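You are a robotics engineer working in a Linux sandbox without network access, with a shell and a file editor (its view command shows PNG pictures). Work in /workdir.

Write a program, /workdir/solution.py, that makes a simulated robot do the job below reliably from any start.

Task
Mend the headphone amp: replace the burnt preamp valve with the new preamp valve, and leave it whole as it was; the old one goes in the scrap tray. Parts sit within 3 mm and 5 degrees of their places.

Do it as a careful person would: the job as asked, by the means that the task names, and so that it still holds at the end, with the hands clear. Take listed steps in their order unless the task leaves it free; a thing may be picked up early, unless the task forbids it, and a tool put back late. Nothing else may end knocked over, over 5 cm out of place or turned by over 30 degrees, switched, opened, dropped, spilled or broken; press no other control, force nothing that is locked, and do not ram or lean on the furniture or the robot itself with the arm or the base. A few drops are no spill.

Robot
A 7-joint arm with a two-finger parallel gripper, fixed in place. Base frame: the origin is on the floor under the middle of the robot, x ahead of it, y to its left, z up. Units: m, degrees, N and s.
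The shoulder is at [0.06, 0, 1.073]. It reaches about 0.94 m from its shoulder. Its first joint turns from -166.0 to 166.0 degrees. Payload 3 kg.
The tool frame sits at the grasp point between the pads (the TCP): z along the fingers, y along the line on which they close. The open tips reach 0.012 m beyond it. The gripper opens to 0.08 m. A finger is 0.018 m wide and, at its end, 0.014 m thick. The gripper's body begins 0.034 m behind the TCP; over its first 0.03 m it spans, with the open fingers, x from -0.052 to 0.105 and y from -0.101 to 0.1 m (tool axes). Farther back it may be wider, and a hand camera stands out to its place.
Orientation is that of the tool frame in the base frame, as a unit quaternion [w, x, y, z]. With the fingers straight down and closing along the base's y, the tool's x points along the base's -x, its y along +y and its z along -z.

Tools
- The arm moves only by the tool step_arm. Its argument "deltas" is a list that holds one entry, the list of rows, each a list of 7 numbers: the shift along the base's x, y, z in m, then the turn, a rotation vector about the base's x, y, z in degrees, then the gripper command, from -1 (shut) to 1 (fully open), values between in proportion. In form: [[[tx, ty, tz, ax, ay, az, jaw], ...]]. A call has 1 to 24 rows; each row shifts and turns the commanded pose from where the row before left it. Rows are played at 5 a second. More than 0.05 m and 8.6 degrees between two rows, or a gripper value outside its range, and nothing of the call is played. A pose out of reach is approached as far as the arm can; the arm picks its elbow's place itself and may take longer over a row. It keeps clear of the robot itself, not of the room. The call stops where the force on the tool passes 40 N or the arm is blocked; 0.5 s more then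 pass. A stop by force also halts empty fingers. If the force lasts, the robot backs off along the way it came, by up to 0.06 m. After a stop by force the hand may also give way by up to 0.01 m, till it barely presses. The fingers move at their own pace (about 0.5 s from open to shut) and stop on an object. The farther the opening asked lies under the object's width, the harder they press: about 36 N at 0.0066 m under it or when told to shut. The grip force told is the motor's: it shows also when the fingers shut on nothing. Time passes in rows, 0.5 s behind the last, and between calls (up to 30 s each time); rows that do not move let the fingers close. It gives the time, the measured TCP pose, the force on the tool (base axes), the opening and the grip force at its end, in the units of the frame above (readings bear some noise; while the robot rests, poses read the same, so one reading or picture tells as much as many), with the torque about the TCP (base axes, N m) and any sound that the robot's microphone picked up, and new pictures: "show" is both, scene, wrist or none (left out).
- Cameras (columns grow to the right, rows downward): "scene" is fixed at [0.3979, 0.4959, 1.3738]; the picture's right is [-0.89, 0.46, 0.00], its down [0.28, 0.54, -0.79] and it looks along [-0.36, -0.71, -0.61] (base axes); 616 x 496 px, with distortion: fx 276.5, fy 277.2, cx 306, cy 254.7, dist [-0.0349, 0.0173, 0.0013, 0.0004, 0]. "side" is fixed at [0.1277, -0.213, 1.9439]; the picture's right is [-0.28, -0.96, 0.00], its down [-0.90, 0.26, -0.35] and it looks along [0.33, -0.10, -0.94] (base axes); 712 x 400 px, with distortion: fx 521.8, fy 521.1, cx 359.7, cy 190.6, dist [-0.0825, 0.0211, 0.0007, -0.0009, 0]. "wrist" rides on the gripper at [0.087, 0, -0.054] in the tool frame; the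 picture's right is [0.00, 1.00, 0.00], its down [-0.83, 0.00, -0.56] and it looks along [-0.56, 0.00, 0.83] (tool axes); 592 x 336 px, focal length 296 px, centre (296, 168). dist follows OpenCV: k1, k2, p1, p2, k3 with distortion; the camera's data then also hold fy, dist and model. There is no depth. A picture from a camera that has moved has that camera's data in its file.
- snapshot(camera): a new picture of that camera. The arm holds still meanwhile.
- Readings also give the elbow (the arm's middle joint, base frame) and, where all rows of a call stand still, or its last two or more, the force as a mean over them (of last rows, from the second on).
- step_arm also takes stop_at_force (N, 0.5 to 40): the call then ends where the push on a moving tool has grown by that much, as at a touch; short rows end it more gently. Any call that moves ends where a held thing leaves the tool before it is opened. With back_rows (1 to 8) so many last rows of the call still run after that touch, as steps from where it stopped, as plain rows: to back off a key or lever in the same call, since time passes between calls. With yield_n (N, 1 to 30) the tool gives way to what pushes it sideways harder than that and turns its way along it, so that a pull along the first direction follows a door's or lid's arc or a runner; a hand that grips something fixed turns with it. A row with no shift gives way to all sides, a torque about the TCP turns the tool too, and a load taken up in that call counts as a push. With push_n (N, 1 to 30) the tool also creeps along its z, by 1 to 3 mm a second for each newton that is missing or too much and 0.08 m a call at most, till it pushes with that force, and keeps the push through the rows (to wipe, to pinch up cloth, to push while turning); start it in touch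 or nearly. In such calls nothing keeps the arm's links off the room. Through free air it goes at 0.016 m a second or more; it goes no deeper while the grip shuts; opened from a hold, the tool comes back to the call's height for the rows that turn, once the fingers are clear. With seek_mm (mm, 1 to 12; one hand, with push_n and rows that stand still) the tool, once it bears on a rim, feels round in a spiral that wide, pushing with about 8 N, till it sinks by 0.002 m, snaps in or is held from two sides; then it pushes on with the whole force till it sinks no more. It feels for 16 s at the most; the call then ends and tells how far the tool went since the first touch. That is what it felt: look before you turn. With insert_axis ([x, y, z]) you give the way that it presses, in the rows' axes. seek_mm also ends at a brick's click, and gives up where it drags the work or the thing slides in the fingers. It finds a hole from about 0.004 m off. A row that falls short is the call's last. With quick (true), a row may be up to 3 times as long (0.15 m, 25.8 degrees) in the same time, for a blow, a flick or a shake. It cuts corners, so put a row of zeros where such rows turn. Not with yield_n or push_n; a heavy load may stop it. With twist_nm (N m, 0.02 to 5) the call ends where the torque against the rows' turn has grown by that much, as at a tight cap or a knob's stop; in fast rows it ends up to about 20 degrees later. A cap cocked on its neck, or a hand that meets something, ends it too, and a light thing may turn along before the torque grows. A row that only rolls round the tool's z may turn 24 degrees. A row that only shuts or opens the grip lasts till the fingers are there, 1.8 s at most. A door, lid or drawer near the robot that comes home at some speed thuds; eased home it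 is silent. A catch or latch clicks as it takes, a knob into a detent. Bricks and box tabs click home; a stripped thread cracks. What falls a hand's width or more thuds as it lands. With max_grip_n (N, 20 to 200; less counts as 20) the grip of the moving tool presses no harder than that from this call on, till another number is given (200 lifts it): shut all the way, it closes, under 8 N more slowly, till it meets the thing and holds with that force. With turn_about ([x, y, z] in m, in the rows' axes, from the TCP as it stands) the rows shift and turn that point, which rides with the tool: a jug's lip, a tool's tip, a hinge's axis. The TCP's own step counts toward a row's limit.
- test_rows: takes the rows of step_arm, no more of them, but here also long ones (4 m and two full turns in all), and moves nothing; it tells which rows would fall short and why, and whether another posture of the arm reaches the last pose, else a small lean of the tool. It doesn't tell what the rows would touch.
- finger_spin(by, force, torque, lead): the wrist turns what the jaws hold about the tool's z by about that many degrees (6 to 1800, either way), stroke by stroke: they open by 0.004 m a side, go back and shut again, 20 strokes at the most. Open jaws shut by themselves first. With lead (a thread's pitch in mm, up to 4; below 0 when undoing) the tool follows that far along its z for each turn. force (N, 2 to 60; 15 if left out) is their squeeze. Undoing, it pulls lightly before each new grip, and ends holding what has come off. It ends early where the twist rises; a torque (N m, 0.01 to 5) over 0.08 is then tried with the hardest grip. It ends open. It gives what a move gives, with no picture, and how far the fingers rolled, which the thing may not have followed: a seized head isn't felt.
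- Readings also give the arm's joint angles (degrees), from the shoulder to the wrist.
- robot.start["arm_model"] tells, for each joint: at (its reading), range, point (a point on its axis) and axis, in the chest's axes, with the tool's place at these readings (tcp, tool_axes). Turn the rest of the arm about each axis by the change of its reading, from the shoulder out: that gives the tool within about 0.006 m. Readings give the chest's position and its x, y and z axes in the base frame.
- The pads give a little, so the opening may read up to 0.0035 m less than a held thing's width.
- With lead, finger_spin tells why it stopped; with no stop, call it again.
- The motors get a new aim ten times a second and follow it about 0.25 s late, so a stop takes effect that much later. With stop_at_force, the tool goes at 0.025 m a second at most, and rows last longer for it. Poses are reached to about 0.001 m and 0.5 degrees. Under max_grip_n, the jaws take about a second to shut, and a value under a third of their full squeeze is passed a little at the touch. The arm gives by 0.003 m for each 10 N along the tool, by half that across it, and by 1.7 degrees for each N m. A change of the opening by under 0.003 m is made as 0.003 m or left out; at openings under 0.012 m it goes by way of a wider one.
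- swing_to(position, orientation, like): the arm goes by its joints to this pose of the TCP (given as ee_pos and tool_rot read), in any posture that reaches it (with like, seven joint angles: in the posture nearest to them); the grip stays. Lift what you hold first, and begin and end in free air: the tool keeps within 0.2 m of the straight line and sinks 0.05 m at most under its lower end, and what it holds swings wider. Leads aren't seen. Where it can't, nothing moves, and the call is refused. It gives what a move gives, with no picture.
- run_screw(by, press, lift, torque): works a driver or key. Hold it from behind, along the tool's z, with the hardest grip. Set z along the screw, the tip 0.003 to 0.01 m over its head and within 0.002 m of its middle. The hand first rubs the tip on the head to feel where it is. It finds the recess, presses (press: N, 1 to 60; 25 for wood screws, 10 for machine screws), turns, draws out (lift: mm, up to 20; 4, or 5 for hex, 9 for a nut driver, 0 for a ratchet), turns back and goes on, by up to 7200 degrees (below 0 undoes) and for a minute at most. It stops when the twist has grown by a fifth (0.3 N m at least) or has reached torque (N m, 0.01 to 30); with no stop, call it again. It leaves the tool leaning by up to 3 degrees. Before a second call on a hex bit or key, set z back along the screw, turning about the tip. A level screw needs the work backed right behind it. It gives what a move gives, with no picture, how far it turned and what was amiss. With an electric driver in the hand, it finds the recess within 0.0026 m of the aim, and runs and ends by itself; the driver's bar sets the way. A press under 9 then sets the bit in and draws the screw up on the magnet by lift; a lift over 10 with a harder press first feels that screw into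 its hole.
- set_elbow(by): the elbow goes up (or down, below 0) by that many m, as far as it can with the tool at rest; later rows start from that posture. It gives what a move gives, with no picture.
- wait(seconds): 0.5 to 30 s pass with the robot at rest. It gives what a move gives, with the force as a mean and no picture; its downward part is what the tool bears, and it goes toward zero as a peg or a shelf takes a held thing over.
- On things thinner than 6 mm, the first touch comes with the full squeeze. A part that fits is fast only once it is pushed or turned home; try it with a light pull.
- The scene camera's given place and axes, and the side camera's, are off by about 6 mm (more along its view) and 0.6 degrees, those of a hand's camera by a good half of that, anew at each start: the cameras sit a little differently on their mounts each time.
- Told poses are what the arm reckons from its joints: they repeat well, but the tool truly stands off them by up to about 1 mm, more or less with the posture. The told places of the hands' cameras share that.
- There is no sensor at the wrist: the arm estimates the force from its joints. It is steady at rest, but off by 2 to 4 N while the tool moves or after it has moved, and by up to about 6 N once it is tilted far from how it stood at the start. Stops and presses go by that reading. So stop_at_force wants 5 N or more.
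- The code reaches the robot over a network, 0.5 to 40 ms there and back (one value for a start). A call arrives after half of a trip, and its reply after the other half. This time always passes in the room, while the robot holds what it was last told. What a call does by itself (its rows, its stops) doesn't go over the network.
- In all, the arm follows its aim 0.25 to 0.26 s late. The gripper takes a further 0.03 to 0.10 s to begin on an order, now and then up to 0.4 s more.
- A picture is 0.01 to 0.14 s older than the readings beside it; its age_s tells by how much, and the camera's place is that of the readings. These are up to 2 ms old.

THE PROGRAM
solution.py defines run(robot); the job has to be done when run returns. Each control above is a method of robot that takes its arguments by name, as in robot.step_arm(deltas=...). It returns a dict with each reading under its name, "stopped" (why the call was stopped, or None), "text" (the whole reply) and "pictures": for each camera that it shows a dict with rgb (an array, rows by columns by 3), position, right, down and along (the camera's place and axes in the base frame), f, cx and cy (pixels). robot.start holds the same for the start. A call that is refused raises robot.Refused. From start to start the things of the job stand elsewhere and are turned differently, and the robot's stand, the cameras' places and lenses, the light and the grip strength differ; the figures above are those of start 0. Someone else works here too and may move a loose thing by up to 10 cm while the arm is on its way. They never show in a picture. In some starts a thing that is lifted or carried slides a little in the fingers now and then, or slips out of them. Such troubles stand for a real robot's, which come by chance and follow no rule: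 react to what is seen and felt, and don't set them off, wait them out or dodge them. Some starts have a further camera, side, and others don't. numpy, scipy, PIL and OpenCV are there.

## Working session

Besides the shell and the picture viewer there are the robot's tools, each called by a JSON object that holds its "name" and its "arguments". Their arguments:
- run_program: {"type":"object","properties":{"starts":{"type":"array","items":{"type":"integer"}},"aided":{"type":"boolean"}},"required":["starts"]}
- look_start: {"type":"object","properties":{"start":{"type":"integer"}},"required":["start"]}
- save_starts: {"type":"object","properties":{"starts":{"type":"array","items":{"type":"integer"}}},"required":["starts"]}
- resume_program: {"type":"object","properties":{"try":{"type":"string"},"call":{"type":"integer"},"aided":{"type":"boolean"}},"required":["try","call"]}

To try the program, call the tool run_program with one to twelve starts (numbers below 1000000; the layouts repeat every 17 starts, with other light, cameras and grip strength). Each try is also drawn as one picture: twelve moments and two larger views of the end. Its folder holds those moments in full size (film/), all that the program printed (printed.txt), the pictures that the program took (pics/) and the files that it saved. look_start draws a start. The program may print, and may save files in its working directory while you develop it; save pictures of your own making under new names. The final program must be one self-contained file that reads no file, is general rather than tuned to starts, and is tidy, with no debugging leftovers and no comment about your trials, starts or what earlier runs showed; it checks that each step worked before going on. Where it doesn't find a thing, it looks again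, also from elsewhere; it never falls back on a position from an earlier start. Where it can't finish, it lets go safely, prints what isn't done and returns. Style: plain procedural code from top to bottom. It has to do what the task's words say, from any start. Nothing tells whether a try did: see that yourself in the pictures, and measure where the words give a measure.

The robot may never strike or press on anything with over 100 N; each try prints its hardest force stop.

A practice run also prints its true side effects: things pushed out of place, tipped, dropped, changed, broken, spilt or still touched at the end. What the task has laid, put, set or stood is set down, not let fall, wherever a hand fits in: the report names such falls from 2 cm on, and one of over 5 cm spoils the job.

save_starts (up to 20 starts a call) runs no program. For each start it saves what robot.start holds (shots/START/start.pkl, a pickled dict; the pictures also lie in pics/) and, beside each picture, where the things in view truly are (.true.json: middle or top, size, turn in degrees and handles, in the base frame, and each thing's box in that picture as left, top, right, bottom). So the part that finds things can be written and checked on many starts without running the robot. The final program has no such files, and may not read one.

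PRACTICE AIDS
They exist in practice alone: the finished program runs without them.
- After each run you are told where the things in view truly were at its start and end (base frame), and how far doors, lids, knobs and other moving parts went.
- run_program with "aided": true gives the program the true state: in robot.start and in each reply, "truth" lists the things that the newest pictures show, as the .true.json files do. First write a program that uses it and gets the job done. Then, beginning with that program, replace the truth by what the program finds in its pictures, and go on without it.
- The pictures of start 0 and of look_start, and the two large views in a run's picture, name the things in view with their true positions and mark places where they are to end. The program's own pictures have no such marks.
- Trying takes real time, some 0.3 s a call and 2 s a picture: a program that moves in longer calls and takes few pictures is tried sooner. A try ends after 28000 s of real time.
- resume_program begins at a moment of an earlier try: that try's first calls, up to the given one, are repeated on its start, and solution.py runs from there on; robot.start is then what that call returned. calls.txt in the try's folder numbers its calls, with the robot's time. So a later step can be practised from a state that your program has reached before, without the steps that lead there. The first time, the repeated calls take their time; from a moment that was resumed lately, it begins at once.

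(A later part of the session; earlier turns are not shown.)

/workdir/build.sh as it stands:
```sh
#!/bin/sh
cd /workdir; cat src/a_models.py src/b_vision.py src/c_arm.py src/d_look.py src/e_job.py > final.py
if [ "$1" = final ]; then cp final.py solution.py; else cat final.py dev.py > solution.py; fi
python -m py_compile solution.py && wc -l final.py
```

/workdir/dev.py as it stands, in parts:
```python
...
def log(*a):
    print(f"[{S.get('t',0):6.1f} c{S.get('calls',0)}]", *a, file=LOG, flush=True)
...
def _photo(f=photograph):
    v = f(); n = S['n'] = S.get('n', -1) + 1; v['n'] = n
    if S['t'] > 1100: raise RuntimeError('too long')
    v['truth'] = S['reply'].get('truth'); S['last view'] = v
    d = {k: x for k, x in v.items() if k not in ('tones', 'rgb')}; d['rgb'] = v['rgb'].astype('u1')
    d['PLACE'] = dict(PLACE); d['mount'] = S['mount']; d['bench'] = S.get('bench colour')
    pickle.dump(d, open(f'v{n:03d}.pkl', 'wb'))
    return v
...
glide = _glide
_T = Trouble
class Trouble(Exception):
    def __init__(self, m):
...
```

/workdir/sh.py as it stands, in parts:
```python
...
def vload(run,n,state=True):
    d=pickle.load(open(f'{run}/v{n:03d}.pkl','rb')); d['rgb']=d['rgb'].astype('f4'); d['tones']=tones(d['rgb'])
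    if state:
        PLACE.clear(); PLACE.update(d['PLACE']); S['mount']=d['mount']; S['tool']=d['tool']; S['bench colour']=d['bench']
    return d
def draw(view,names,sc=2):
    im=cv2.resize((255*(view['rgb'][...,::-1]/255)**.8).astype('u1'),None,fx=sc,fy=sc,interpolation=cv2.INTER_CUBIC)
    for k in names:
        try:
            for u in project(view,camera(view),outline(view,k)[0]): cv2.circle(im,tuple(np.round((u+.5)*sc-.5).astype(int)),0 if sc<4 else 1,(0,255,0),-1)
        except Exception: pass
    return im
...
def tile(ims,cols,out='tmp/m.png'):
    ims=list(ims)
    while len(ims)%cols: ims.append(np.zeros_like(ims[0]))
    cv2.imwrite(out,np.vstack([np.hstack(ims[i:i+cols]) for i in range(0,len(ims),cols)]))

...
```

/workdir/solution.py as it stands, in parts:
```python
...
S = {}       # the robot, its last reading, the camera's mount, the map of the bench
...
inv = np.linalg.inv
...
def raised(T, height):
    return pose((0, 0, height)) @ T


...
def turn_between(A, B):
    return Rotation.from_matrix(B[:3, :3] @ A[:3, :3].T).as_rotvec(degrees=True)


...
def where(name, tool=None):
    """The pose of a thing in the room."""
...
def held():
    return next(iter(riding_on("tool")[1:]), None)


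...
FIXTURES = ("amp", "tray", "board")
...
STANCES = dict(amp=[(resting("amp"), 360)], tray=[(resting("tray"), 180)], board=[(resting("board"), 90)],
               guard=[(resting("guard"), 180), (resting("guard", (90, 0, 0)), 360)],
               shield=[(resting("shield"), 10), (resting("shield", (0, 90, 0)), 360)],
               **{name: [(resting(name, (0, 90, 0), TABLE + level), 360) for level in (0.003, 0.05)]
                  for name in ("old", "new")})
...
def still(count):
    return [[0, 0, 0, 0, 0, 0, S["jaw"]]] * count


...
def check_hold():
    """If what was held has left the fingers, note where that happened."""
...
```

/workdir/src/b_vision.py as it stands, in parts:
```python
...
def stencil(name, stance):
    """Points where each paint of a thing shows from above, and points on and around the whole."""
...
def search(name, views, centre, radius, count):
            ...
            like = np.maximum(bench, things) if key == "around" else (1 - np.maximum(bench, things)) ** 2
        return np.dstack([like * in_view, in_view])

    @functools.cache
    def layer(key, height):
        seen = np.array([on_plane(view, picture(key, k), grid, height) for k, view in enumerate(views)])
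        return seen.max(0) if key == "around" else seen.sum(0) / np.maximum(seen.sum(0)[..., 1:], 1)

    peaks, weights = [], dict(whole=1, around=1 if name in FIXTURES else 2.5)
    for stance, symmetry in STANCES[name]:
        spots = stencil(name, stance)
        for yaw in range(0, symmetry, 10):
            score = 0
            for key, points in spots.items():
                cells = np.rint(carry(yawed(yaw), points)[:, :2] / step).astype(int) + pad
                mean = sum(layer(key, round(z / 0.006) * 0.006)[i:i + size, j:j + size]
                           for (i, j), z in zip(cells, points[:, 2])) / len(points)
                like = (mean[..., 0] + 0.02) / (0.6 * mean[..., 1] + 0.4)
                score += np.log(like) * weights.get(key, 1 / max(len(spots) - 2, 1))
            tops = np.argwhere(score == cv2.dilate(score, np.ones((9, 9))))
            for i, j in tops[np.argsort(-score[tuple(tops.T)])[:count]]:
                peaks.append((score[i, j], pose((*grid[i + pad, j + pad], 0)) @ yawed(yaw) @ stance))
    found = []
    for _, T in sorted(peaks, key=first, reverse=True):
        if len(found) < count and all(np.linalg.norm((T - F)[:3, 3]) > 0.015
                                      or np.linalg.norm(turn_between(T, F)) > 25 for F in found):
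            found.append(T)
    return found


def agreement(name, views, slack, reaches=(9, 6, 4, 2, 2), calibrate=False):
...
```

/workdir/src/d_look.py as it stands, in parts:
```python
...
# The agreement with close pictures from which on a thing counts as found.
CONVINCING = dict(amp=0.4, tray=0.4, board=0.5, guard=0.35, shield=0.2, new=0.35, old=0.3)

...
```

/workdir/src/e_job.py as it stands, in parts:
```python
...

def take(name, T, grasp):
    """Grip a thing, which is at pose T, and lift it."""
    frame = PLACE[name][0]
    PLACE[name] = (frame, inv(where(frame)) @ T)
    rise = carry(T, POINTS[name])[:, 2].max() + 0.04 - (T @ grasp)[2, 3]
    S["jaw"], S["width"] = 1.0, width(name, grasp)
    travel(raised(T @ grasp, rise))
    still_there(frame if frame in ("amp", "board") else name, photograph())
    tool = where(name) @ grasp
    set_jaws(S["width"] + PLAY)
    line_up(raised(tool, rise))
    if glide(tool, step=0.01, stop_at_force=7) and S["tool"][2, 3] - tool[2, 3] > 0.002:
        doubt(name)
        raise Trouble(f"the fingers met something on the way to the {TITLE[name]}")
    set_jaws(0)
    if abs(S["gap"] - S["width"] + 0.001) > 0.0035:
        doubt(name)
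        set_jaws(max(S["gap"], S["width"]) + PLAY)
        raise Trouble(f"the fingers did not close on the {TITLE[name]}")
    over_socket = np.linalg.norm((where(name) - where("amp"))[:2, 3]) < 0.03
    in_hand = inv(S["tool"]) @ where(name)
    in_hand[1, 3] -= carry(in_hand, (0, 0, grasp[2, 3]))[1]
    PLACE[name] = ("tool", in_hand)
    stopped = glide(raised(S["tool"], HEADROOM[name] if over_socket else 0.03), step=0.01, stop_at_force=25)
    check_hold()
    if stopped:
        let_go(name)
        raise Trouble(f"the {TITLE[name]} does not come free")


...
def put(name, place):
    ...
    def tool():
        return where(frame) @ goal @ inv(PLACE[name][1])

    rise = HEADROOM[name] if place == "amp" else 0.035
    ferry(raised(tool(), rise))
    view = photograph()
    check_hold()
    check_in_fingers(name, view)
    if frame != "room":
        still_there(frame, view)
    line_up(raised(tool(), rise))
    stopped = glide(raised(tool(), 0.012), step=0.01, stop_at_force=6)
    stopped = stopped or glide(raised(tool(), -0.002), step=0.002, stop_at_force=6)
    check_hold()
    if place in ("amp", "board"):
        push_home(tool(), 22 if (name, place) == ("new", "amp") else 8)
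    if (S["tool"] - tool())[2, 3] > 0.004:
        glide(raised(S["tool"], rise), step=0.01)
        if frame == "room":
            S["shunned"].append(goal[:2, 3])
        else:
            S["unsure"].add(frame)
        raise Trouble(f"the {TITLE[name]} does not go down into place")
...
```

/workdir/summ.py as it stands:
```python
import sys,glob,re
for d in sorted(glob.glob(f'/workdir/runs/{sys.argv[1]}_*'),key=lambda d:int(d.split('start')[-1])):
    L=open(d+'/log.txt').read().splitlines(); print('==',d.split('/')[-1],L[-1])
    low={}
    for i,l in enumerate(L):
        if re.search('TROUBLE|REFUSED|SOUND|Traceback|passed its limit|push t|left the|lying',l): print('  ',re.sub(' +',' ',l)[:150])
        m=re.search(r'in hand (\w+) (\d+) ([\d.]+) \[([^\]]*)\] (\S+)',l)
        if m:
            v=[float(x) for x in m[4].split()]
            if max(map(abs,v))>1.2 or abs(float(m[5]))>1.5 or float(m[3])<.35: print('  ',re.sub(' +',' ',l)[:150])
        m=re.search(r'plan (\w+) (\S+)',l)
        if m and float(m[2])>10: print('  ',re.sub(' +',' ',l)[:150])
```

{"name": "run_program", "arguments": {"starts": [7,10,14,13,16,12], "aided": true}}

```text
start 7: the program ran to its end; ended at 511 s after 281 calls; force stops 0; side effects: none; picture: runs/013_start7/film.png
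truly, at the start (base frame, m): headphone amp middle [0.77, 0.212, 0.786], turned -65.0 degrees; valve shield middle [0.751, 0.203, 0.823], turned -65.0 degrees; valve guard middle [0.751, 0.203, 0.845], turned -65.0 degrees; power valve middle [0.729, 0.25, 0.829], turned -65.0 degrees; power valve middle [0.773, 0.156, 0.829], turned -65.0 degrees; new preamp valve middle [0.482, 0.446, 0.75], turned -50.0 degrees; burnt preamp valve middle [0.751, 0.203, 0.821], turned -65.0 degrees; scrap tray inside top [0.402, 0.448, 0.744], turned -23.0 degrees; valve board middle [0.514, 0.379, 0.749], turned -23.0 degrees; scrap tray middle [0.402, 0.448, 0.752], turned -23.0 degrees
truly, at the end (base frame, m): headphone amp middle [0.77, 0.212, 0.786], turned -65.0 degrees; valve shield middle [0.751, 0.202, 0.823], turned -65.0 degrees; valve guard middle [0.751, 0.203, 0.845], turned -65.0 degrees; power valve middle [0.729, 0.25, 0.829], turned -65.0 degrees; power valve middle [0.773, 0.156, 0.829], turned -65.0 degrees; new preamp valve middle [0.752, 0.203, 0.821], turned -132.0 degrees; burnt preamp valve middle [0.4, 0.448, 0.754], turned -116.0 degrees; scrap tray inside top [0.402, 0.448, 0.744], turned -23.0 degrees; teal band t-shirt middle [1.014, 0.277, 0.772], its own corners (two of the hem, then the upper outer ends) [[0.961, 0.218, 0.741], [1.006, 0.275, 0.741], [1.118, 0.242, 0.741], [0.921, 0.293, 0.741]], the middle of its top edge [1.089, 0.321, 0.745], 21% lying open; valve board middle [0.514, 0.379, 0.749], turned -23.0 degrees; jacket middle [0.968, 0.519, 1.23], turned -40.0 degrees
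truly, parts that move: kitchen scale tare button slides from 0 (shut) to 2 (open) mm: -0 at the start, -0 to -0 on the way, -0 at the end
The amp is mended.

start 10: the program ran to its end; ended at 524 s after 286 calls; force stops 0; side effects: none; picture: runs/013_start10/film.png
truly, at the start (base frame, m): headphone amp middle [0.829, 0.112, 0.786], turned -17.0 degrees; valve shield middle [0.823, 0.093, 0.823], turned -17.0 degrees; valve guard middle [0.823, 0.093, 0.845], turned -17.0 degrees; power valve middle [0.773, 0.108, 0.829], turned -17.0 degrees; power valve middle [0.873, 0.077, 0.829], turned -17.0 degrees; new preamp valve middle [0.573, 0.343, 0.757], turned 146.0 degrees; scrap tray inside top [0.474, 0.451, 0.744], turned -43.0 degrees; scrap tray middle [0.474, 0.451, 0.752], turned -43.0 degrees; valve board middle [0.545, 0.346, 0.749], turned -45.0 degrees
truly, at the end (base frame, m): headphone amp middle [0.829, 0.112, 0.786], turned -17.0 degrees; valve shield middle [0.823, 0.092, 0.823], turned -18.0 degrees; valve guard middle [0.823, 0.092, 0.845], turned -17.0 degrees; power valve middle [0.773, 0.108, 0.829], turned -17.0 degrees; power valve middle [0.873, 0.077, 0.829], turned -17.0 degrees; new preamp valve middle [0.824, 0.093, 0.821], turned 138.0 degrees; burnt preamp valve middle [0.472, 0.452, 0.754], turned 59.0 degrees; scrap tray inside top [0.475, 0.451, 0.744], turned -43.0 degrees; teal band t-shirt middle [1.049, 0.242, 0.772], its own corners (two of the hem, then the upper outer ends) [[0.996, 0.183, 0.741], [1.042, 0.24, 0.741], [1.154, 0.207, 0.741], [0.956, 0.258, 0.741]], the middle of its top edge [1.124, 0.285, 0.745], 21% lying open; heated propagator lamp switch middle [1.092, -0.272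, 0.885], turned to -0.0 degrees (shut 0.0, open 48.0)
truly, parts that move: kitchen scale tare button slides from 0 (shut) to 2 (open) mm: -0 at the start, -0 to -0 on the way, -0 at the end; heated propagator lamp switch turns from 0 (shut) to 48 (open) degrees: -0 at the start, -0 to -0 on the way, -0 at the end; heated propagator warmth selector turns from 0 (shut) to 150 (open) degrees: 0 at the start, 0 to 0 on the way, 0 at the end
The amp is mended.

start 14: the program ran to its end; ended at 598 s after 329 calls; force stops 0; side effects: none; picture: runs/013_start14/film.png
truly, at the start (base frame, m): headphone amp middle [0.636, 0.301, 0.786], turned 1.0 degrees; valve shield middle [0.637, 0.28, 0.823], turned 1.0 degrees; valve guard middle [0.637, 0.28, 0.845], turned 1.0 degrees; power valve middle [0.585, 0.279, 0.829], turned 1.0 degrees; power valve middle [0.689, 0.281, 0.829], turned 1.0 degrees; new preamp valve middle [0.453, 0.408, 0.756], turned 46.0 degrees; scrap tray inside top [0.403, 0.536, 0.744], turned -54.0 degrees; kitchen scale tare button middle [0.07, 0.77, 0.899], slid to -0.0 (shut 0.0, open 0.002)
truly, at the end (base frame, m): headphone amp middle [0.636, 0.301, 0.786], turned 1.0 degrees; valve shield middle [0.637, 0.281, 0.823], turned 0.0 degrees; valve guard middle [0.636, 0.281, 0.845], turned 1.0 degrees; power valve middle [0.585, 0.279, 0.829], turned 1.0 degrees; power valve middle [0.689, 0.281, 0.829], turned 1.0 degrees; new preamp valve middle [0.637, 0.28, 0.821], turned -96.0 degrees; burnt preamp valve middle [0.399, 0.539, 0.754], turned 53.0 degrees; scrap tray inside top [0.403, 0.536, 0.744], turned -54.0 degrees; valve board middle [0.474, 0.426, 0.749], turned -50.0 degrees; jacket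 middle [0.933, 0.555, 1.23], turned -40.0 degrees; teal band t-shirt middle [0.979, 0.313, 0.772], its own corners (two of the hem, then the upper outer ends) [[0.926, 0.253, 0.741], [0.971, 0.31, 0.741], [1.083, 0.278, 0.741], [0.885, 0.328, 0.741]], the middle of its top edge [1.054, 0.356, 0.745], 21% lying open
truly, parts that move: kitchen scale tare button slides from 0 (shut) to 2 (open) mm: -0 at the start, -0 to -0 on the way, -0 at the end
Looking again: the fingers met something on the way to the valve shield.
Looking again: the valve guard is not where it was.
The amp is mended.

start 13: the program ran to its end; ended at 541 s after 292 calls; force stops 0; side effects: none; picture: runs/013_start13/film.png
truly, at the start (base frame, m): headphone amp middle [0.684, -0.434, 0.786], turned -94.0 degrees; valve shield middle [0.664, -0.432, 0.823], turned -94.0 degrees; valve guard middle [0.664, -0.432, 0.845], turned -94.0 degrees; power valve middle [0.667, -0.381, 0.829], turned -94.0 degrees; power valve middle [0.661, -0.484, 0.829], turned -94.0 degrees; new preamp valve middle [0.552, -0.22, 0.759], turned -178.0 degrees; scrap tray inside top [0.564, -0.057, 0.744], turned -102.0 degrees
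truly, at the end (base frame, m): headphone amp middle [0.684, -0.434, 0.786], turned -94.0 degrees; valve shield middle [0.665, -0.433, 0.823], turned -94.0 degrees; valve guard middle [0.664, -0.433, 0.845], turned -93.0 degrees; power valve middle [0.667, -0.381, 0.829], turned -94.0 degrees; power valve middle [0.661, -0.484, 0.829], turned -94.0 degrees; new preamp valve middle [0.664, -0.433, 0.821], turned 157.0 degrees; burnt preamp valve middle [0.566, -0.051, 0.754], turned 165.0 degrees; scrap tray inside top [0.564, -0.057, 0.744], turned -102.0 degrees; jacket middle [1.002, -0.417, 1.23], turned -85.0 degrees; valve board middle [0.594, -0.196, 0.749], turned -89.0 degrees; teal band t-shirt middle [0.863, -0.621, 0.772], its own corners (two of the hem, then the upper outer ends) [[0.784, -0.625, 0.741], [0.856, -0.617, 0.741], [0.912, -0.719, 0.741], [0.808, -0.544, 0.741]], the middle of its top edge [0.947, -0.643, 0.745], 21% lying open
truly, parts that move: kitchen scale tare button slides from 0 (shut) to 2 (open) mm: -0 at the start, -0 to -0 on the way, -0 at the end; toaster browning dial turns from 0 (shut) to 250 (open) degrees: 100 at the start, 100 to 100 on the way, 100 at the end; toaster cancel button slides from 0 (shut) to 2 (open) mm: -0 at the start, -0 to -0 on the way, -0 at the end
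The amp is mended.

start 16: the program ran to its end; ended at 482 s after 256 calls; force stops 0; side effects: none; picture: runs/013_start16/film.png
truly, at the start (base frame, m): headphone amp middle [0.76, 0.048, 0.786], turned -21.0 degrees; valve shield middle [0.752, 0.029, 0.823], turned -21.0 degrees; valve guard middle [0.752, 0.029, 0.845], turned -21.0 degrees; power valve middle [0.704, 0.047, 0.829], turned -21.0 degrees; power valve middle [0.801, 0.01, 0.829], turned -21.0 degrees; new preamp valve middle [0.689, 0.396, 0.758], turned 12.0 degrees; scrap tray inside top [0.585, 0.492, 0.744], turned -51.0 degrees
truly, at the end (base frame, m): headphone amp middle [0.76, 0.048, 0.786], turned -21.0 degrees; valve shield middle [0.752, 0.029, 0.823], turned -20.0 degrees; valve guard middle [0.752, 0.029, 0.845], turned -21.0 degrees; power valve middle [0.704, 0.047, 0.829], turned -21.0 degrees; power valve middle [0.801, 0.01, 0.829], turned -21.0 degrees; new preamp valve middle [0.753, 0.029, 0.821], turned 157.0 degrees; burnt preamp valve middle [0.593, 0.488, 0.754], turned 38.0 degrees; scrap tray inside top [0.585, 0.492, 0.744], turned -51.0 degrees; cress seedling middle [0.933, -0.368, 0.913], turned 125.0 degrees
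truly, parts that move: kitchen scale tare button slides from 0 (shut) to 2 (open) mm: -0 at the start, -0 to -0 on the way, -0 at the end
The amp is mended.

start 12: the program ran to its end; ended at 556 s after 305 calls; force stops 0; side effects: none; picture: runs/013_start12/film.png
truly, at the start (base frame, m): headphone amp middle [0.738, -0.027, 0.786], turned -54.0 degrees; valve shield middle [0.721, -0.039, 0.823], turned -54.0 degrees; valve guard middle [0.721, -0.039, 0.845], turned -54.0 degrees; power valve middle [0.691, 0.003, 0.829], turned -54.0 degrees; power valve middle [0.752, -0.081, 0.829], turned -54.0 degrees; new preamp valve middle [0.579, 0.404, 0.758], turned 93.0 degrees; scrap tray inside top [0.502, 0.488, 0.744], turned -45.0 degrees
truly, at the end (base frame, m): headphone amp middle [0.738, -0.027, 0.786], turned -54.0 degrees; valve shield middle [0.576, 0.034, 0.773], turned -58.0 degrees; valve guard middle [0.571, 0.16, 0.795], turned -30.0 degrees; power valve middle [0.691, 0.003, 0.829], turned -54.0 degrees; power valve middle [0.752, -0.081, 0.829], turned -54.0 degrees; new preamp valve middle [0.722, -0.04, 0.821], turned 171.0 degrees; burnt preamp valve middle [0.498, 0.488, 0.754], turned 41.0 degrees; scrap tray inside top [0.502, 0.488, 0.744], turned -45.0 degrees; cress seedling middle [0.863, -0.368, 0.913], turned 125.0 degrees; heated propagator warmth selector middle [1.076, -0.298, 0.894], turned to 0.0 degrees (shut 0.0, open 150.0)
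truly, parts that move: heated propagator warmth selector turns from 0 (shut) to 150 (open) degrees: 0 at the start, 0 to 0 on the way, 0 at the end; heated propagator lamp switch turns from 0 (shut) to 48 (open) degrees: -0 at the start, -0 to -0 on the way, -0 at the end
Looking again: the valve shield slipped out of the fingers.
Looking again: the hand has no room to take the valve shield.
Looking again: the hand has no room to take the valve shield.
Looking again: the hand has no room to take the valve shield.
CRASH {TITLE[name]} is not where it was")
          ~~~~~~~^^^^^^^^^^^^^^^^^^^^^^^^^^^^^^^^^^^^^^^^^^
  File "solution.py", line 1321, in __init__
    if S['nt'] > 4 or S['t'] > 1000: raise RuntimeError('too many')
                                     ^^^^^^^^^^^^^^^^^^^^^^^^^^^^^^
RuntimeError: too many
```

```bash
cd /workdir && python summ.py 013; grep -h ferried runs/013_start{7,13}/log.txt | sed 's/  */ /g' | cut -c1-150; sed -n '/take shield/,$p' runs/013_start12/log.txt | tail -52 | sed 's/  */ /g' | cut -c1-170 | head -42
```

```text
== 013_start7 [ 510.8 c281] end cpu 46
   [ 120.2 c61] plan new inf 0.9s
   [ 120.2 c61] plan new 11.9 1.0s [-6. 0. 7.] tilt 90 hand 0 [ 46. 43. 0. 105. 0. 32. 5.]
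   [ 141.0 c71] put new lying
== 013_start10 [ 523.9 c286] end cpu 56
   [ 117.8 c65] plan new 14.7 2.6s [-9.1 0. 49. ] tilt 65 hand 24 [ 37. 52. 0. 83. -8. 68. -195.]
   [ 117.8 c65] plan new 14.7 1.6s [-6. 4. 30.] tilt 90 hand 1 [ 34. 40. 0. 112. 1. 28. -113.]
   [ 137.0 c75] put new lying
== 013_start12 [ 555.5 c305] end cpu 65
   [ 119.5 c62] plan new inf 2.1s
   [ 144.1 c72] put new lying
   [ 205.7 c105] in hand new 24 0.57 [0. 0. 0.6] -4.1 err [ 0.3 -1.2 -0.1] lean 4.2/4
   [ 262.2 c134] in hand guard 29 0.53 [0.4 0.1 5.9] -0.1 err [-0.3 -0.5 0.7] lean 0.4/0
   [ 438.6 c231] STOP stopped in row 5: the held thing left the tool z 0.8734 F [0.8, -0.4, 0.5] gap 0.0
   [ 438.6 c231] TROUBLE the valve shield slipped out of the fingers | tcp [585.6 27.8 873.4] F [0.8, -0.4, 0.5] gap 0.0 gf 15.0 J [ 3 15 0 132 0 34 -74]
   [ 491.6 c265] plan shield inf 0.2s
   [ 491.6 c265] TROUBLE the hand has no room to take the valve shield | tcp [724.7 4.5 957.4] F [-0.7, 0.8, -0.1] gap 0.0795 gf 0.1 J [ 1 27 -2 98 6 56 
   [ 510.5 c277] plan shield inf 0.2s
   [ 510.5 c277] TROUBLE the hand has no room to take the valve shield | tcp [766.8 -44. 956.8] F [-0.3, -0.6, 0.3] gap 0.0795 gf 0.1 J [ -4 32 1 90 -2 5
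   [ 529.7 c289] plan shield inf 0.2s
   [ 529.7 c289] TROUBLE the hand has no room to take the valve shield | tcp [728.3 5.1 956.2] F [0.2, 0.5, -0.7] gap 0.0795 gf 0.0 J [ 0 28 -1 97 5 56 7
   [ 555.5 c305] TROUBLE the valve shield is not where it was | tcp [718.8 -34.2 887.6] F [0.2, -0.3, 0.8] gap 0.0795 gf 0.0 J [ -5 29 1 109 13 34 -126]
   [ 555.5 c305] Traceback (most recent call last):
== 013_start13 [ 540.6 c292] end cpu 75
== 013_start14 [ 597.8 c329] end cpu 67
   [ 122.8 c61] plan new inf 1.2s
   [ 122.8 c61] plan new 12.7 1.2s [-11.1 0. 7. ] tilt 65 hand 26 [ 44. 35. 0. 117. 47. 37. 49.]
   [ 144.0 c71] put new lying
   [ 175.0 c91] plan new 10.1 4.6s [-7. 0. 42.] tilt 45 hand 45 [ 36. 32. 0. 129. 64. 51. 24.]
   [ 422.5 c228] TROUBLE the fingers met something on the way to the valve shield | tcp [363.9 359.7 814.8] F [-0.9, 0.0, -0.9] gap 0.0391 gf 0.1 J [ 48 
   [ 503.3 c274] TROUBLE the valve guard is not where it was | tcp [389.6 250.4 891.1] F [-1.1, 0.1, -0.5] gap 0.0802 gf 0.1 J [ 35 -3 2 153 0 30 22]
== 013_start16 [ 482.1 c256] end cpu 57
   [ 122.7 c62] plan new 11.7 4.5s [-11.1 0. 28. ] tilt 65 hand 34 [ 25. 67. 0. 59. 36. 67. -93.]
   [ 151.7 c75] in hand new 19 0.53 [0.5 0. 2.5] 7.7 err [0.1 1.8 2.2] lean 7.7/1
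   [ 162.7 c81] push t: 162.7 | ee_pos: [0.6505, 0.373, 0.7826] | tool_rot: [-0.346, 0.621, 0.616, 0.34] | force: [0.7, 0.7, 0.1] | mean force: [-0.05, 0
[ 145.7 c72] ferried 5s top 0.044 [ 46 40 1 106 -1 35 7] -> [ 21 21 16 142 -19 19 -66] want [ 40 20 0 143 0 17 -80]
[ 204.0 c103] ferried 8s top 0.067 [ 19 28 2 132 65 56 24] -> [ 10 35 22 113 39 47 -128] want [ 30 33 0 111 52 55 -135]
[ 259.6 c133] ferried 4s top 0.150 [ 14 35 3 80 -2 66 -98] -> [ 15 15 3 131 -1 35 -102] want [ 17 15 0 131 0 35 -103]
[ 289.9 c151] ferried 3s top 0.142 [ 16 39 0 83 0 59 -143] -> [ 18 31 1 112 -1 37 -145] want [ 19 31 0 112 0 37 -146]
[ 325.7 c170] ferried 8s top 0.143 [18 44 -2 84 1 52 51] -> [ 22 38 22 109 27 56 46] want [ 42 36 0 108 41 62 37]
[ 377.7 c200] ferried 6s top 0.145 [ 38 29 1 118 -2 33 -116] -> [ 21 44 -6 84 5 52 -116] want [ 16 44 0 84 0 52 -114]
[ 429.8 c231] ferried 3s top 0.142 [ 17 32 2 112 -2 36 -145] -> [ 16 38 1 83 0 58 -144] want [ 16 39 0 83 0 58 -144]
[ 479.8 c261] ferried 4s top 0.150 [ 16 15 1 131 0 34 -102] -> [ 15 34 1 80 -1 65 -98] want [ 16 35 0 79 0 66 -98]
[ 233.7 c115] ferried 7s top 0.045 [-12 29 -2 128 -84 46 -32] -> [ -64 40 36 114 21 48 -125] want [ -30 34 0 111 46 59 -140]
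[ 289.7 c145] ferried 5s top 0.150 [ -36 40 1 71 0 69 -122] -> [ -36 4 2 146 0 30 -125] want [ -35 4 0 146 0 30 -125]
[ 322.1 c162] ferried 3s top 0.142 [-34 43 -2 75 1 62 12] -> [-33 28 -2 117 2 34 9] want [-35 28 0 117 0 35 10]
[ 354.8 c181] ferried 7s top 0.147 [-36 48 0 76 0 56 28] -> [-36 26 19 129 50 43 41] want [-17 25 0 129 58 49 37]
[ 408.2 c211] ferried 5s top 0.147 [-12 26 -8 123 7 31 19] -> [-27 49 -13 76 12 56 22] want [-36 49 0 76 0 56 28]
[ 459.1 c242] ferried 3s top 0.143 [-33 29 -2 117 1 34 10] -> [-34 43 -3 75 2 62 12] want [-36 43 0 75 0 62 13]
[ 509.4 c272] ferried 5s top 0.150 [ -30 5 -5 146 1 29 -126] -> [ -34 40 -2 71 1 69 -123] want [ -36 40 0 71 0 69 -122]
[ 491.6 c265] recognise shield [49, 50, 51] [(0.11, 633, 85, 758), (0.05, 626, 105, 737), (0.05, 627, 92, 750), (0.04, 641, 79, 750)]
[ 491.6 c265] found shield room [730.8 -31.4 807.9] lean 16.5 yaw -54.2
[ 491.6 c265] plan shield inf 0.2s
[ 491.6 c265] TROUBLE the hand has no room to take the valve shield | tcp [724.7 4.5 957.4] F [-0.7, 0.8, -0.1] gap 0.0795 gf 0.1 J [ 1 27 -2 98 6 56 76]
[ 491.6 c265] locate shield
[ 510.5 c277] agree shield [52, 53, 54] 0.28 col 0.57 moved [ 4.5 -1. 0.1] [-1.5 -8.4 -0. ] err [159.3 -66.4 35. ] lean 24.1/0
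[ 510.5 c277] agree shield [52, 53, 54] 0.12 col 0.34 moved [-5.9 -3.5 -1.7] [-0.4 3.3 0. ] err [139.2 -76.8 48.5] lean 3.3/0
[ 510.5 c277] recognise shield [52, 53, 54] [(0.09, 576, 69, 753), (0.06, 580, 64, 755), (0.05, 641, 84, 766), (0.05, 626, 92, 750)]
[ 510.5 c277] found shield room [735.3 -32.4 808. ] lean 24.1 yaw -54.9
[ 510.5 c277] plan shield inf 0.2s
[ 510.5 c277] TROUBLE the hand has no room to take the valve shield | tcp [766.8 -44. 956.8] F [-0.3, -0.6, 0.3] gap 0.0795 gf 0.1 J [ -4 32 1 90 -2 53 -162]
[ 510.5 c277] locate shield
[ 529.7 c289] agree shield [55, 56, 57] 0.21 col 0.42 moved [-9.3 -2.1 -0.1] [-2. 7.9 -0. ] err [150.1 -68.4 34.9] lean 16.0/0
[ 529.7 c289] agree shield [55, 56, 57] 0.13 col 0.35 moved [-3.8 -3.8 -0.5] [ 2.1 2. -0. ] err [141.3 -77.1 49.7] lean 2.9/0
[ 529.7 c289] recognise shield [55, 56, 57] [(0.07, 636, 71, 765), (0.07, 634, 72, 756), (0.04, 635, 67, 764), (0.04, 634, 86, 759)]
[ 529.7 c289] found shield room [726.1 -34.4 807.9] lean 16.0 yaw -53.8
[ 529.7 c289] plan shield inf 0.2s
[ 529.7 c289] TROUBLE the hand has no room to take the valve shield | tcp [728.3 5.1 956.2] F [0.2, 0.5, -0.7] gap 0.0795 gf 0.0 J [ 0 28 -1 97 5 56 77]
[ 529.7 c289] locate shield
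[ 548.8 c301] agree shield [58, 59, 60] 0.20 col 0.36 moved [-2.6 3.4 4.4] [ 4.1 6.6 -0. ] err [147.5 -65.1 39.3] lean 11.5/0
[ 548.8 c301] agree shield [58, 59, 60] 0.12 col 0.34 moved [-7.5 -2.5 -0.5] [ 1.5 5.1 -0. ] err [137.6 -75.8 49.7] lean 5.3/0
[ 548.8 c301] recognise shield [58, 59, 60] [(0.07, 572, 83, 760), (0.06, 561, 87, 746), (0.06, 559, 88, 743), (0.05, 565, 90, 745)]
[ 548.8 c301] found shield room [723.5 -31.1 812.3] lean 11.5 yaw -53.6
[ 548.8 c301] plan shield 3.1 0.2s [ 0. 0. 61.] tilt 0 hand 12 [ -4. 34. 0. 109. 16. 29. -128.]
[ 548.8 c301] take shield
[ 555.5 c305] agree shield [61] 0.09 col 0.30 moved [ 0.9 3.8 -0. ] [-0. -0. -0.] err [148.3 -61.3 39.3] lean 11.5/0
[ 555.5 c305] TROUBLE the valve shield is not where it was | tcp [718.8 -34.2 887.6] F [0.2, -0.3, 0.8] gap 0.0795 gf 0.0 J [ -5 29 1 109 13 34 -126]
[ 555.5 c305] Traceback (most recent call last):
 File "solution.py", line 1323, in _run
 try: f(robot)
 ~^^^^^^^
 File "solution.py", line 1231, in run
 move(*next_move())
 ~~~~^^^^^^^^^^^^^^
 File "solution.py", line 1171, in move
 take(name, T, grasp)
 ~~~~^^^^^^^^^^^^^^^^
 File "solution.py", line 1296, in _take
 log('take', name); f(name, *a); log(' lifted', state())
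 ~^^^^^^^^^^
 File "solution.py", line 1082, in take
 still_there(frame if frame in ("amp", "board") else name, photograph())
```

```bash
cd /workdir && grep -B9 -A14 'fingers met' runs/013_start14/log.txt | sed 's/  */ /g' | cut -c1-170
```

```text
[ 389.4 c206] STOP stopped in row 11: touch z 0.8366 F [-1.3, -0.7, 2.2] gap 0.0194
[ 389.4 c206] let go new foot [637.6 280.5 791.3] tcp [637.5 280.4 836.6] F [-1.3, -0.7, 2.2] gap 0.0194 gf 31.6 J [ 30 34 -4 106 4 40 -127]
[ 392.2 c208] locate new
[ 411.0 c220] agree new [39, 40, 41] 0.66 col 0.65 moved [-0.7 0. -0.8] [-0.6 0.8 -0. ] err [-0.2 0.6 -0.4] lean 0.9/1
[ 411.0 c220] found new amp [636.6 280.7 818.9] lean 0.0 yaw 1.0
[ 411.0 c220] plan shield 3.8 0.2s [ 0. 0. 61.] tilt 0 hand 0 [ 50. 19. 0. 142. 0. 19. -11.]
[ 411.0 c220] take shield
[ 417.6 c224] agree shield [42] 0.62 col 0.46 moved [-0.5 -0.2 -0. ] [ 0. -0. -0.] err [-0.7 -0.1 0.5] lean 0.2/0
[ 422.5 c228] STOP stopped in row 5: touch z 0.8148 F [-0.9, 0.0, -0.9] gap 0.0391
[ 422.5 c228] TROUBLE the fingers met something on the way to the valve shield | tcp [363.9 359.7 814.8] F [-0.9, 0.0, -0.9] gap 0.0391 gf 0.1 J [ 48 17 1 142 -1 21 -10]
[ 422.5 c228] locate shield
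[ 443.3 c240] agree shield [43, 44, 45] 0.67 col 0.50 moved [ 0.4 0.2 -0.3] [ 0.1 -0.1 -0. ] err [-0.3 0.1 0.1] lean 0.1/0
[ 443.3 c240] found shield room [364.7 360.1 773.1] lean 0.1 yaw 30.3
[ 443.3 c240] plan shield 3.9 0.2s [ 0. 0. 61.] tilt 0 hand 0 [ 50. 19. 0. 142. 0. 19. -11.]
[ 443.3 c240] take shield
[ 452.1 c244] agree shield [46] 0.62 col 0.44 moved [0.3 0.2 0. ] [ 0. -0. 0.] err [-0. 0.3 0.1] lean 0.1/0
[ 460.2 c250] lifted tcp [365.5 360.2 830.8] F [-1.8, -0.2, -0.6] gap 0.03 gf 32.1 J [ 48 14 2 143 -1 23 -10]
[ 460.2 c250] put shield amp
[ 465.1 c251] ferried 5s top 0.147 [ 48 14 2 143 -1 23 -10] -> [ 33 25 -8 106 4 49 -8] want [ 26 25 0 106 0 50 -5]
[ 466.1 c252] in hand shield 47 0.68 [ 0.1 0. -0.3] 0.2 err [-0.1 0.6 0.7] lean 0.2/0
[ 466.1 c252] agree amp [47] 0.66 col 0.62 moved [-0.1 0.1 0. ] [-0. 0. -0.1] 
[ 472.9 c256] let go shield foot [636.8 281.5 790.1] tcp [636.9 281.6 850.7] F [-1.6, -0.9, 3.7] gap 0.03 gf 32.0 J [ 34 33 -8 106 7 41 -9]
[ 475.9 c258] locate shield
[ 494.6 c270] agree shield [48, 49, 50] 0.71 col 0.59 moved [-0.4 0.2 0.1] [0. 0.2 0. ] err [-0.6 0.7 0.3] lean 0.1/0
```

```bash
cd /workdir && grep -A12 'slipped' runs/013_start12/log.txt | sed 's/  */ /g' | cut -c1-170; cat > t5.py <<'EOF'
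exec(open('sh.py').read())
run='runs/013_start12'
ims=[]
for k in (43,44,45,49,50,51):
    v=vload(run,k); ims.append(draw(v,['shield'],1))
tile(ims,3)
EOF
OMP_NUM_THREADS=1 python t5.py
```

```text
[ 438.6 c231] TROUBLE the valve shield slipped out of the fingers | tcp [585.6 27.8 873.4] F [0.8, -0.4, 0.5] gap 0.0 gf 15.0 J [ 3 15 0 132 0 34 -74]
[ 438.6 c231] locate shield
[ 457.4 c243] agree shield [43, 44, 45] 0.03 col 0.06 moved [-1.6 2.8 2.3] [ 1. 4.4 -0. ] err [ 7.9 -3.3 74.4] lean 4.7/0
[ 457.4 c243] agree shield [43, 44, 45] 0.18 col 0.37 moved [ 0.9 7. -3.8] [ 1.5 3.8 -0. ] err [146. -66.3 46.4] lean 4.1/0
[ 457.4 c243] recognise shield [43, 44, 45] [(0.06, 581, 28, 751), (0.06, 589, 31, 749), (0.05, 586, 31, 755), (0.04, 583, 33, 753)]
[ 473.8 c254] agree shield [46, 47, 48] 0.30 col 0.52 moved [ 9. 0.2 -10.4] [ 4.4 -17.5 -0. ] err [155. -66.2 35.9] lean 15.0/0
[ 473.8 c254] agree shield [46, 47, 48] 0.14 col 0.29 moved [-7.4 3.3 7.1] [0.7 2. 0. ] err [137.7 -70.1 57.2] lean 2.1/0
[ 473.8 c254] recognise shield [46, 47, 48] [(0.15, 586, 73, 767), (0.08, 580, 72, 758), (0.06, 571, 59, 762), (0.05, 572, 51, 762)]
[ 491.6 c265] agree shield [49, 50, 51] 0.23 col 0.46 moved [-0.2 0.8 -1. ] [ 0.4 -1.6 -0. ] err [154.8 -65.4 34.9] lean 16.5/0
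[ 491.6 c265] agree shield [49, 50, 51] 0.14 col 0.35 moved [-5.3 -3.7 -1.5] [0.7 4.3 0. ] err [139.9 -77. 48.7] lean 4.4/0
[ 491.6 c265] recognise shield [49, 50, 51] [(0.11, 633, 85, 758), (0.05, 626, 105, 737), (0.05, 627, 92, 750), (0.04, 641, 79, 750)]
[ 491.6 c265] found shield room [730.8 -31.4 807.9] lean 16.5 yaw -54.2
[ 491.6 c265] plan shield inf 0.2s
```

View /workdir/tmp/m.png

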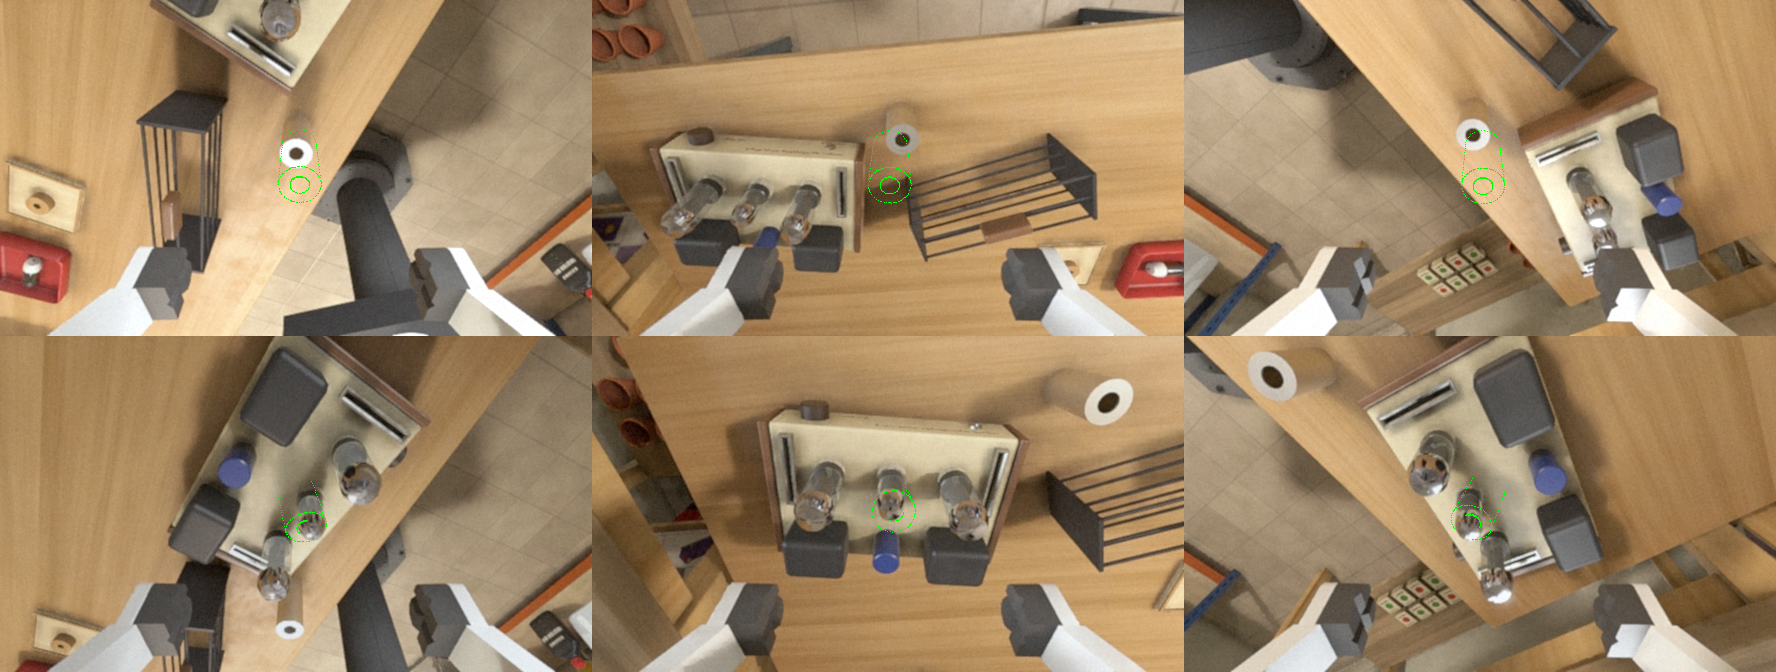

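```bash
cd /workdir && grep -h -B2 "found shield" runs/01[123]_*/log.txt | grep 'agree shield' | awk '{for(i=1;i<=NF;i++) if($i=="col") printf "%s/%s ", $(i-1), $(i+1)}'; echo; grep -h "agree shield \[[0-9]*\]" runs/01[123]_*/log.txt | awk '{for(i=1;i<=NF;i++) if($i=="col") printf "%s/%s ", $(i-1), $(i+1)}'; echo; grep -h "in hand shield" runs/01[123]_*/log.txt | sed 's/.*shield [0-9]* //' | awk '{printf "%s ", $1}'
python - <<'EOF'
def sub(path, old, new):
    s=open(path).read(); assert s.count(old)==1, (path, old); open(path,'w').write(s.replace(old,new))
sub('/workdir/src/b_vision.py','''    peaks, weights = [], dict(whole=1, around=1 if name in FIXTURES else 2.5)
    for stance, symmetry in STANCES[name]:
        spots = stencil(name, stance)
''','''    poses, weights = [], dict(whole=1, around=1 if name in FIXTURES else 2.5)
    for stance, symmetry in STANCES[name]:
        spots, peaks, found = stencil(name, stance), [], []
''')
sub('/workdir/src/b_vision.py','''    found = []
    for _, T in sorted(peaks, key=first, reverse=True):
        if len(found) < count and all(np.linalg.norm((T - F)[:3, 3]) > 0.015
                                      or np.linalg.norm(turn_between(T, F)) > 25 for F in found):
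            found.append(T)
    return found
''','''        for _, T in sorted(peaks, key=first, reverse=True):
            if len(found) < count and all(np.linalg.norm((T - F)[:3, 3]) > 0.015
                                          or np.linalg.norm(turn_between(T, F)) > 25 for F in found):
                found.append(T)
        poses += found
    return poses
''')
sub('/workdir/src/d_look.py','shield=0.2,','shield=0.33,')
sub('/workdir/src/e_job.py','''def take(name, T, grasp):''','''def feel_down(tool, step):
    """Lower the tool toward a pose till it touches; a stop counts once it comes again at the same height."""
    for _ in range(4):
        before = S["tool"][2, 3]
        stopped = glide(tool, step=step, stop_at_force=7)
        check_hold()
        if not stopped or before - S["tool"][2, 3] < 0.002 or (S["tool"] - tool)[2, 3] < 0.004:
            break
        step = min(step, 0.003)
    return (S["tool"] - tool)[2, 3] < 0.004


def take(name, T, grasp):''')
sub('/workdir/src/e_job.py','''    if glide(tool, step=0.01, stop_at_force=7) and S["tool"][2, 3] - tool[2, 3] > 0.002:
''','''    if not feel_down(tool, 0.01):
''')
sub('/workdir/src/e_job.py','''    stopped = glide(raised(tool(), 0.012), step=0.01, stop_at_force=6)
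    stopped = stopped or glide(raised(tool(), -0.002), step=0.002, stop_at_force=6)
    check_hold()
''','''    if feel_down(raised(tool(), 0.012), 0.01):
        glide(raised(tool(), -0.002), step=0.002, stop_at_force=6)
        check_hold()
''')
s=open('/workdir/dev.py').read()
s=s.replace("if S['nt'] > 4 or S['t'] > 1000:","if S['nt'] > 4 + S.get('drops', 0) or S['t'] > 1000 + 200 * S.get('drops', 0):").replace("if S['t'] > 1100:","if S['t'] > 1100 + 200 * S.get('drops', 0):")
s=s.replace('''_T = Trouble
''','''DROP = {}
def _move(name, place, f=move):
    rng = S.setdefault('rng', np.random.default_rng(int(S['survey'][0]['rgb'].sum()) + SEED))
    key = ('tried', name, place); S['fuse'] = None
    if key not in S and rng.random() < DROP.get(name, 0): S['fuse'] = int(rng.integers(*dict(guard=(8, 32), shield=(6, 25)).get(name, (2, 40))))
    S[key] = True; f(name, place); S['fuse'] = None
move = _move
def _play2(rows, f=play, **k):
    if held() and S.get('fuse') is not None and np.abs(np.array(rows)[:, :6]).sum() > 0:
        n = S['fuse']
        if n >= len(rows): S['fuse'] -= len(rows)
        else:
            S['fuse'] = None; S['drops'] = S.get('drops', 0) + 1; name = held()
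            f(rows[:n] + [r[:6] + [1.0] for r in rows[n:n + 3]], **k); S['jaw'] = 1.0; f(still(2)); S['gap'] = 0
            log('DROP', name, 'foot', where(name)[:3, 3] * 1000, 'amp frame', (inv(where('amp')) @ where(name))[:3, 3] * 1000)
            return 'dropped'
    return f(rows, **k)
play = _play2
SEED = 0
_T = Trouble
''')
open('/workdir/dev.py','w').write(s)
s=open('/workdir/summ.py').read().replace("TROUBLE|","TROUBLE|DROP|")
open('/workdir/summ.py','w').write(s)
EOF
./build.sh; echo "DROP.update(guard=1, shield=1, old=.7, new=.7)" >> solution.py
```

```text
0.64/0.57 0.64/0.46 0.59/0.42 0.58/0.40 0.53/0.35 0.62/0.45 0.59/0.40 0.63/0.44 0.64/0.49 0.14/0.35 0.12/0.34 0.13/0.35 0.12/0.34 0.65/0.46 0.67/0.50 0.71/0.59 0.58/0.40 0.64/0.47 
0.58/0.46 0.58/0.35 0.45/0.23 0.57/0.35 0.47/0.27 0.65/0.45 0.59/0.36 0.50/0.26 0.64/0.50 0.65/0.50 0.09/0.30 0.63/0.46 0.62/0.46 0.62/0.44 0.70/0.58 0.45/0.24 
0.52 0.34 0.76 0.61 0.52 0.55 0.59 0.70 0.71 0.56 0.67 0.65 0.71 0.70 0.60 0.75 0.39 0.75 0.68 0.64 0.63 0.61 0.68 0.77 0.70 0.67 0.63 1250 final.py
```

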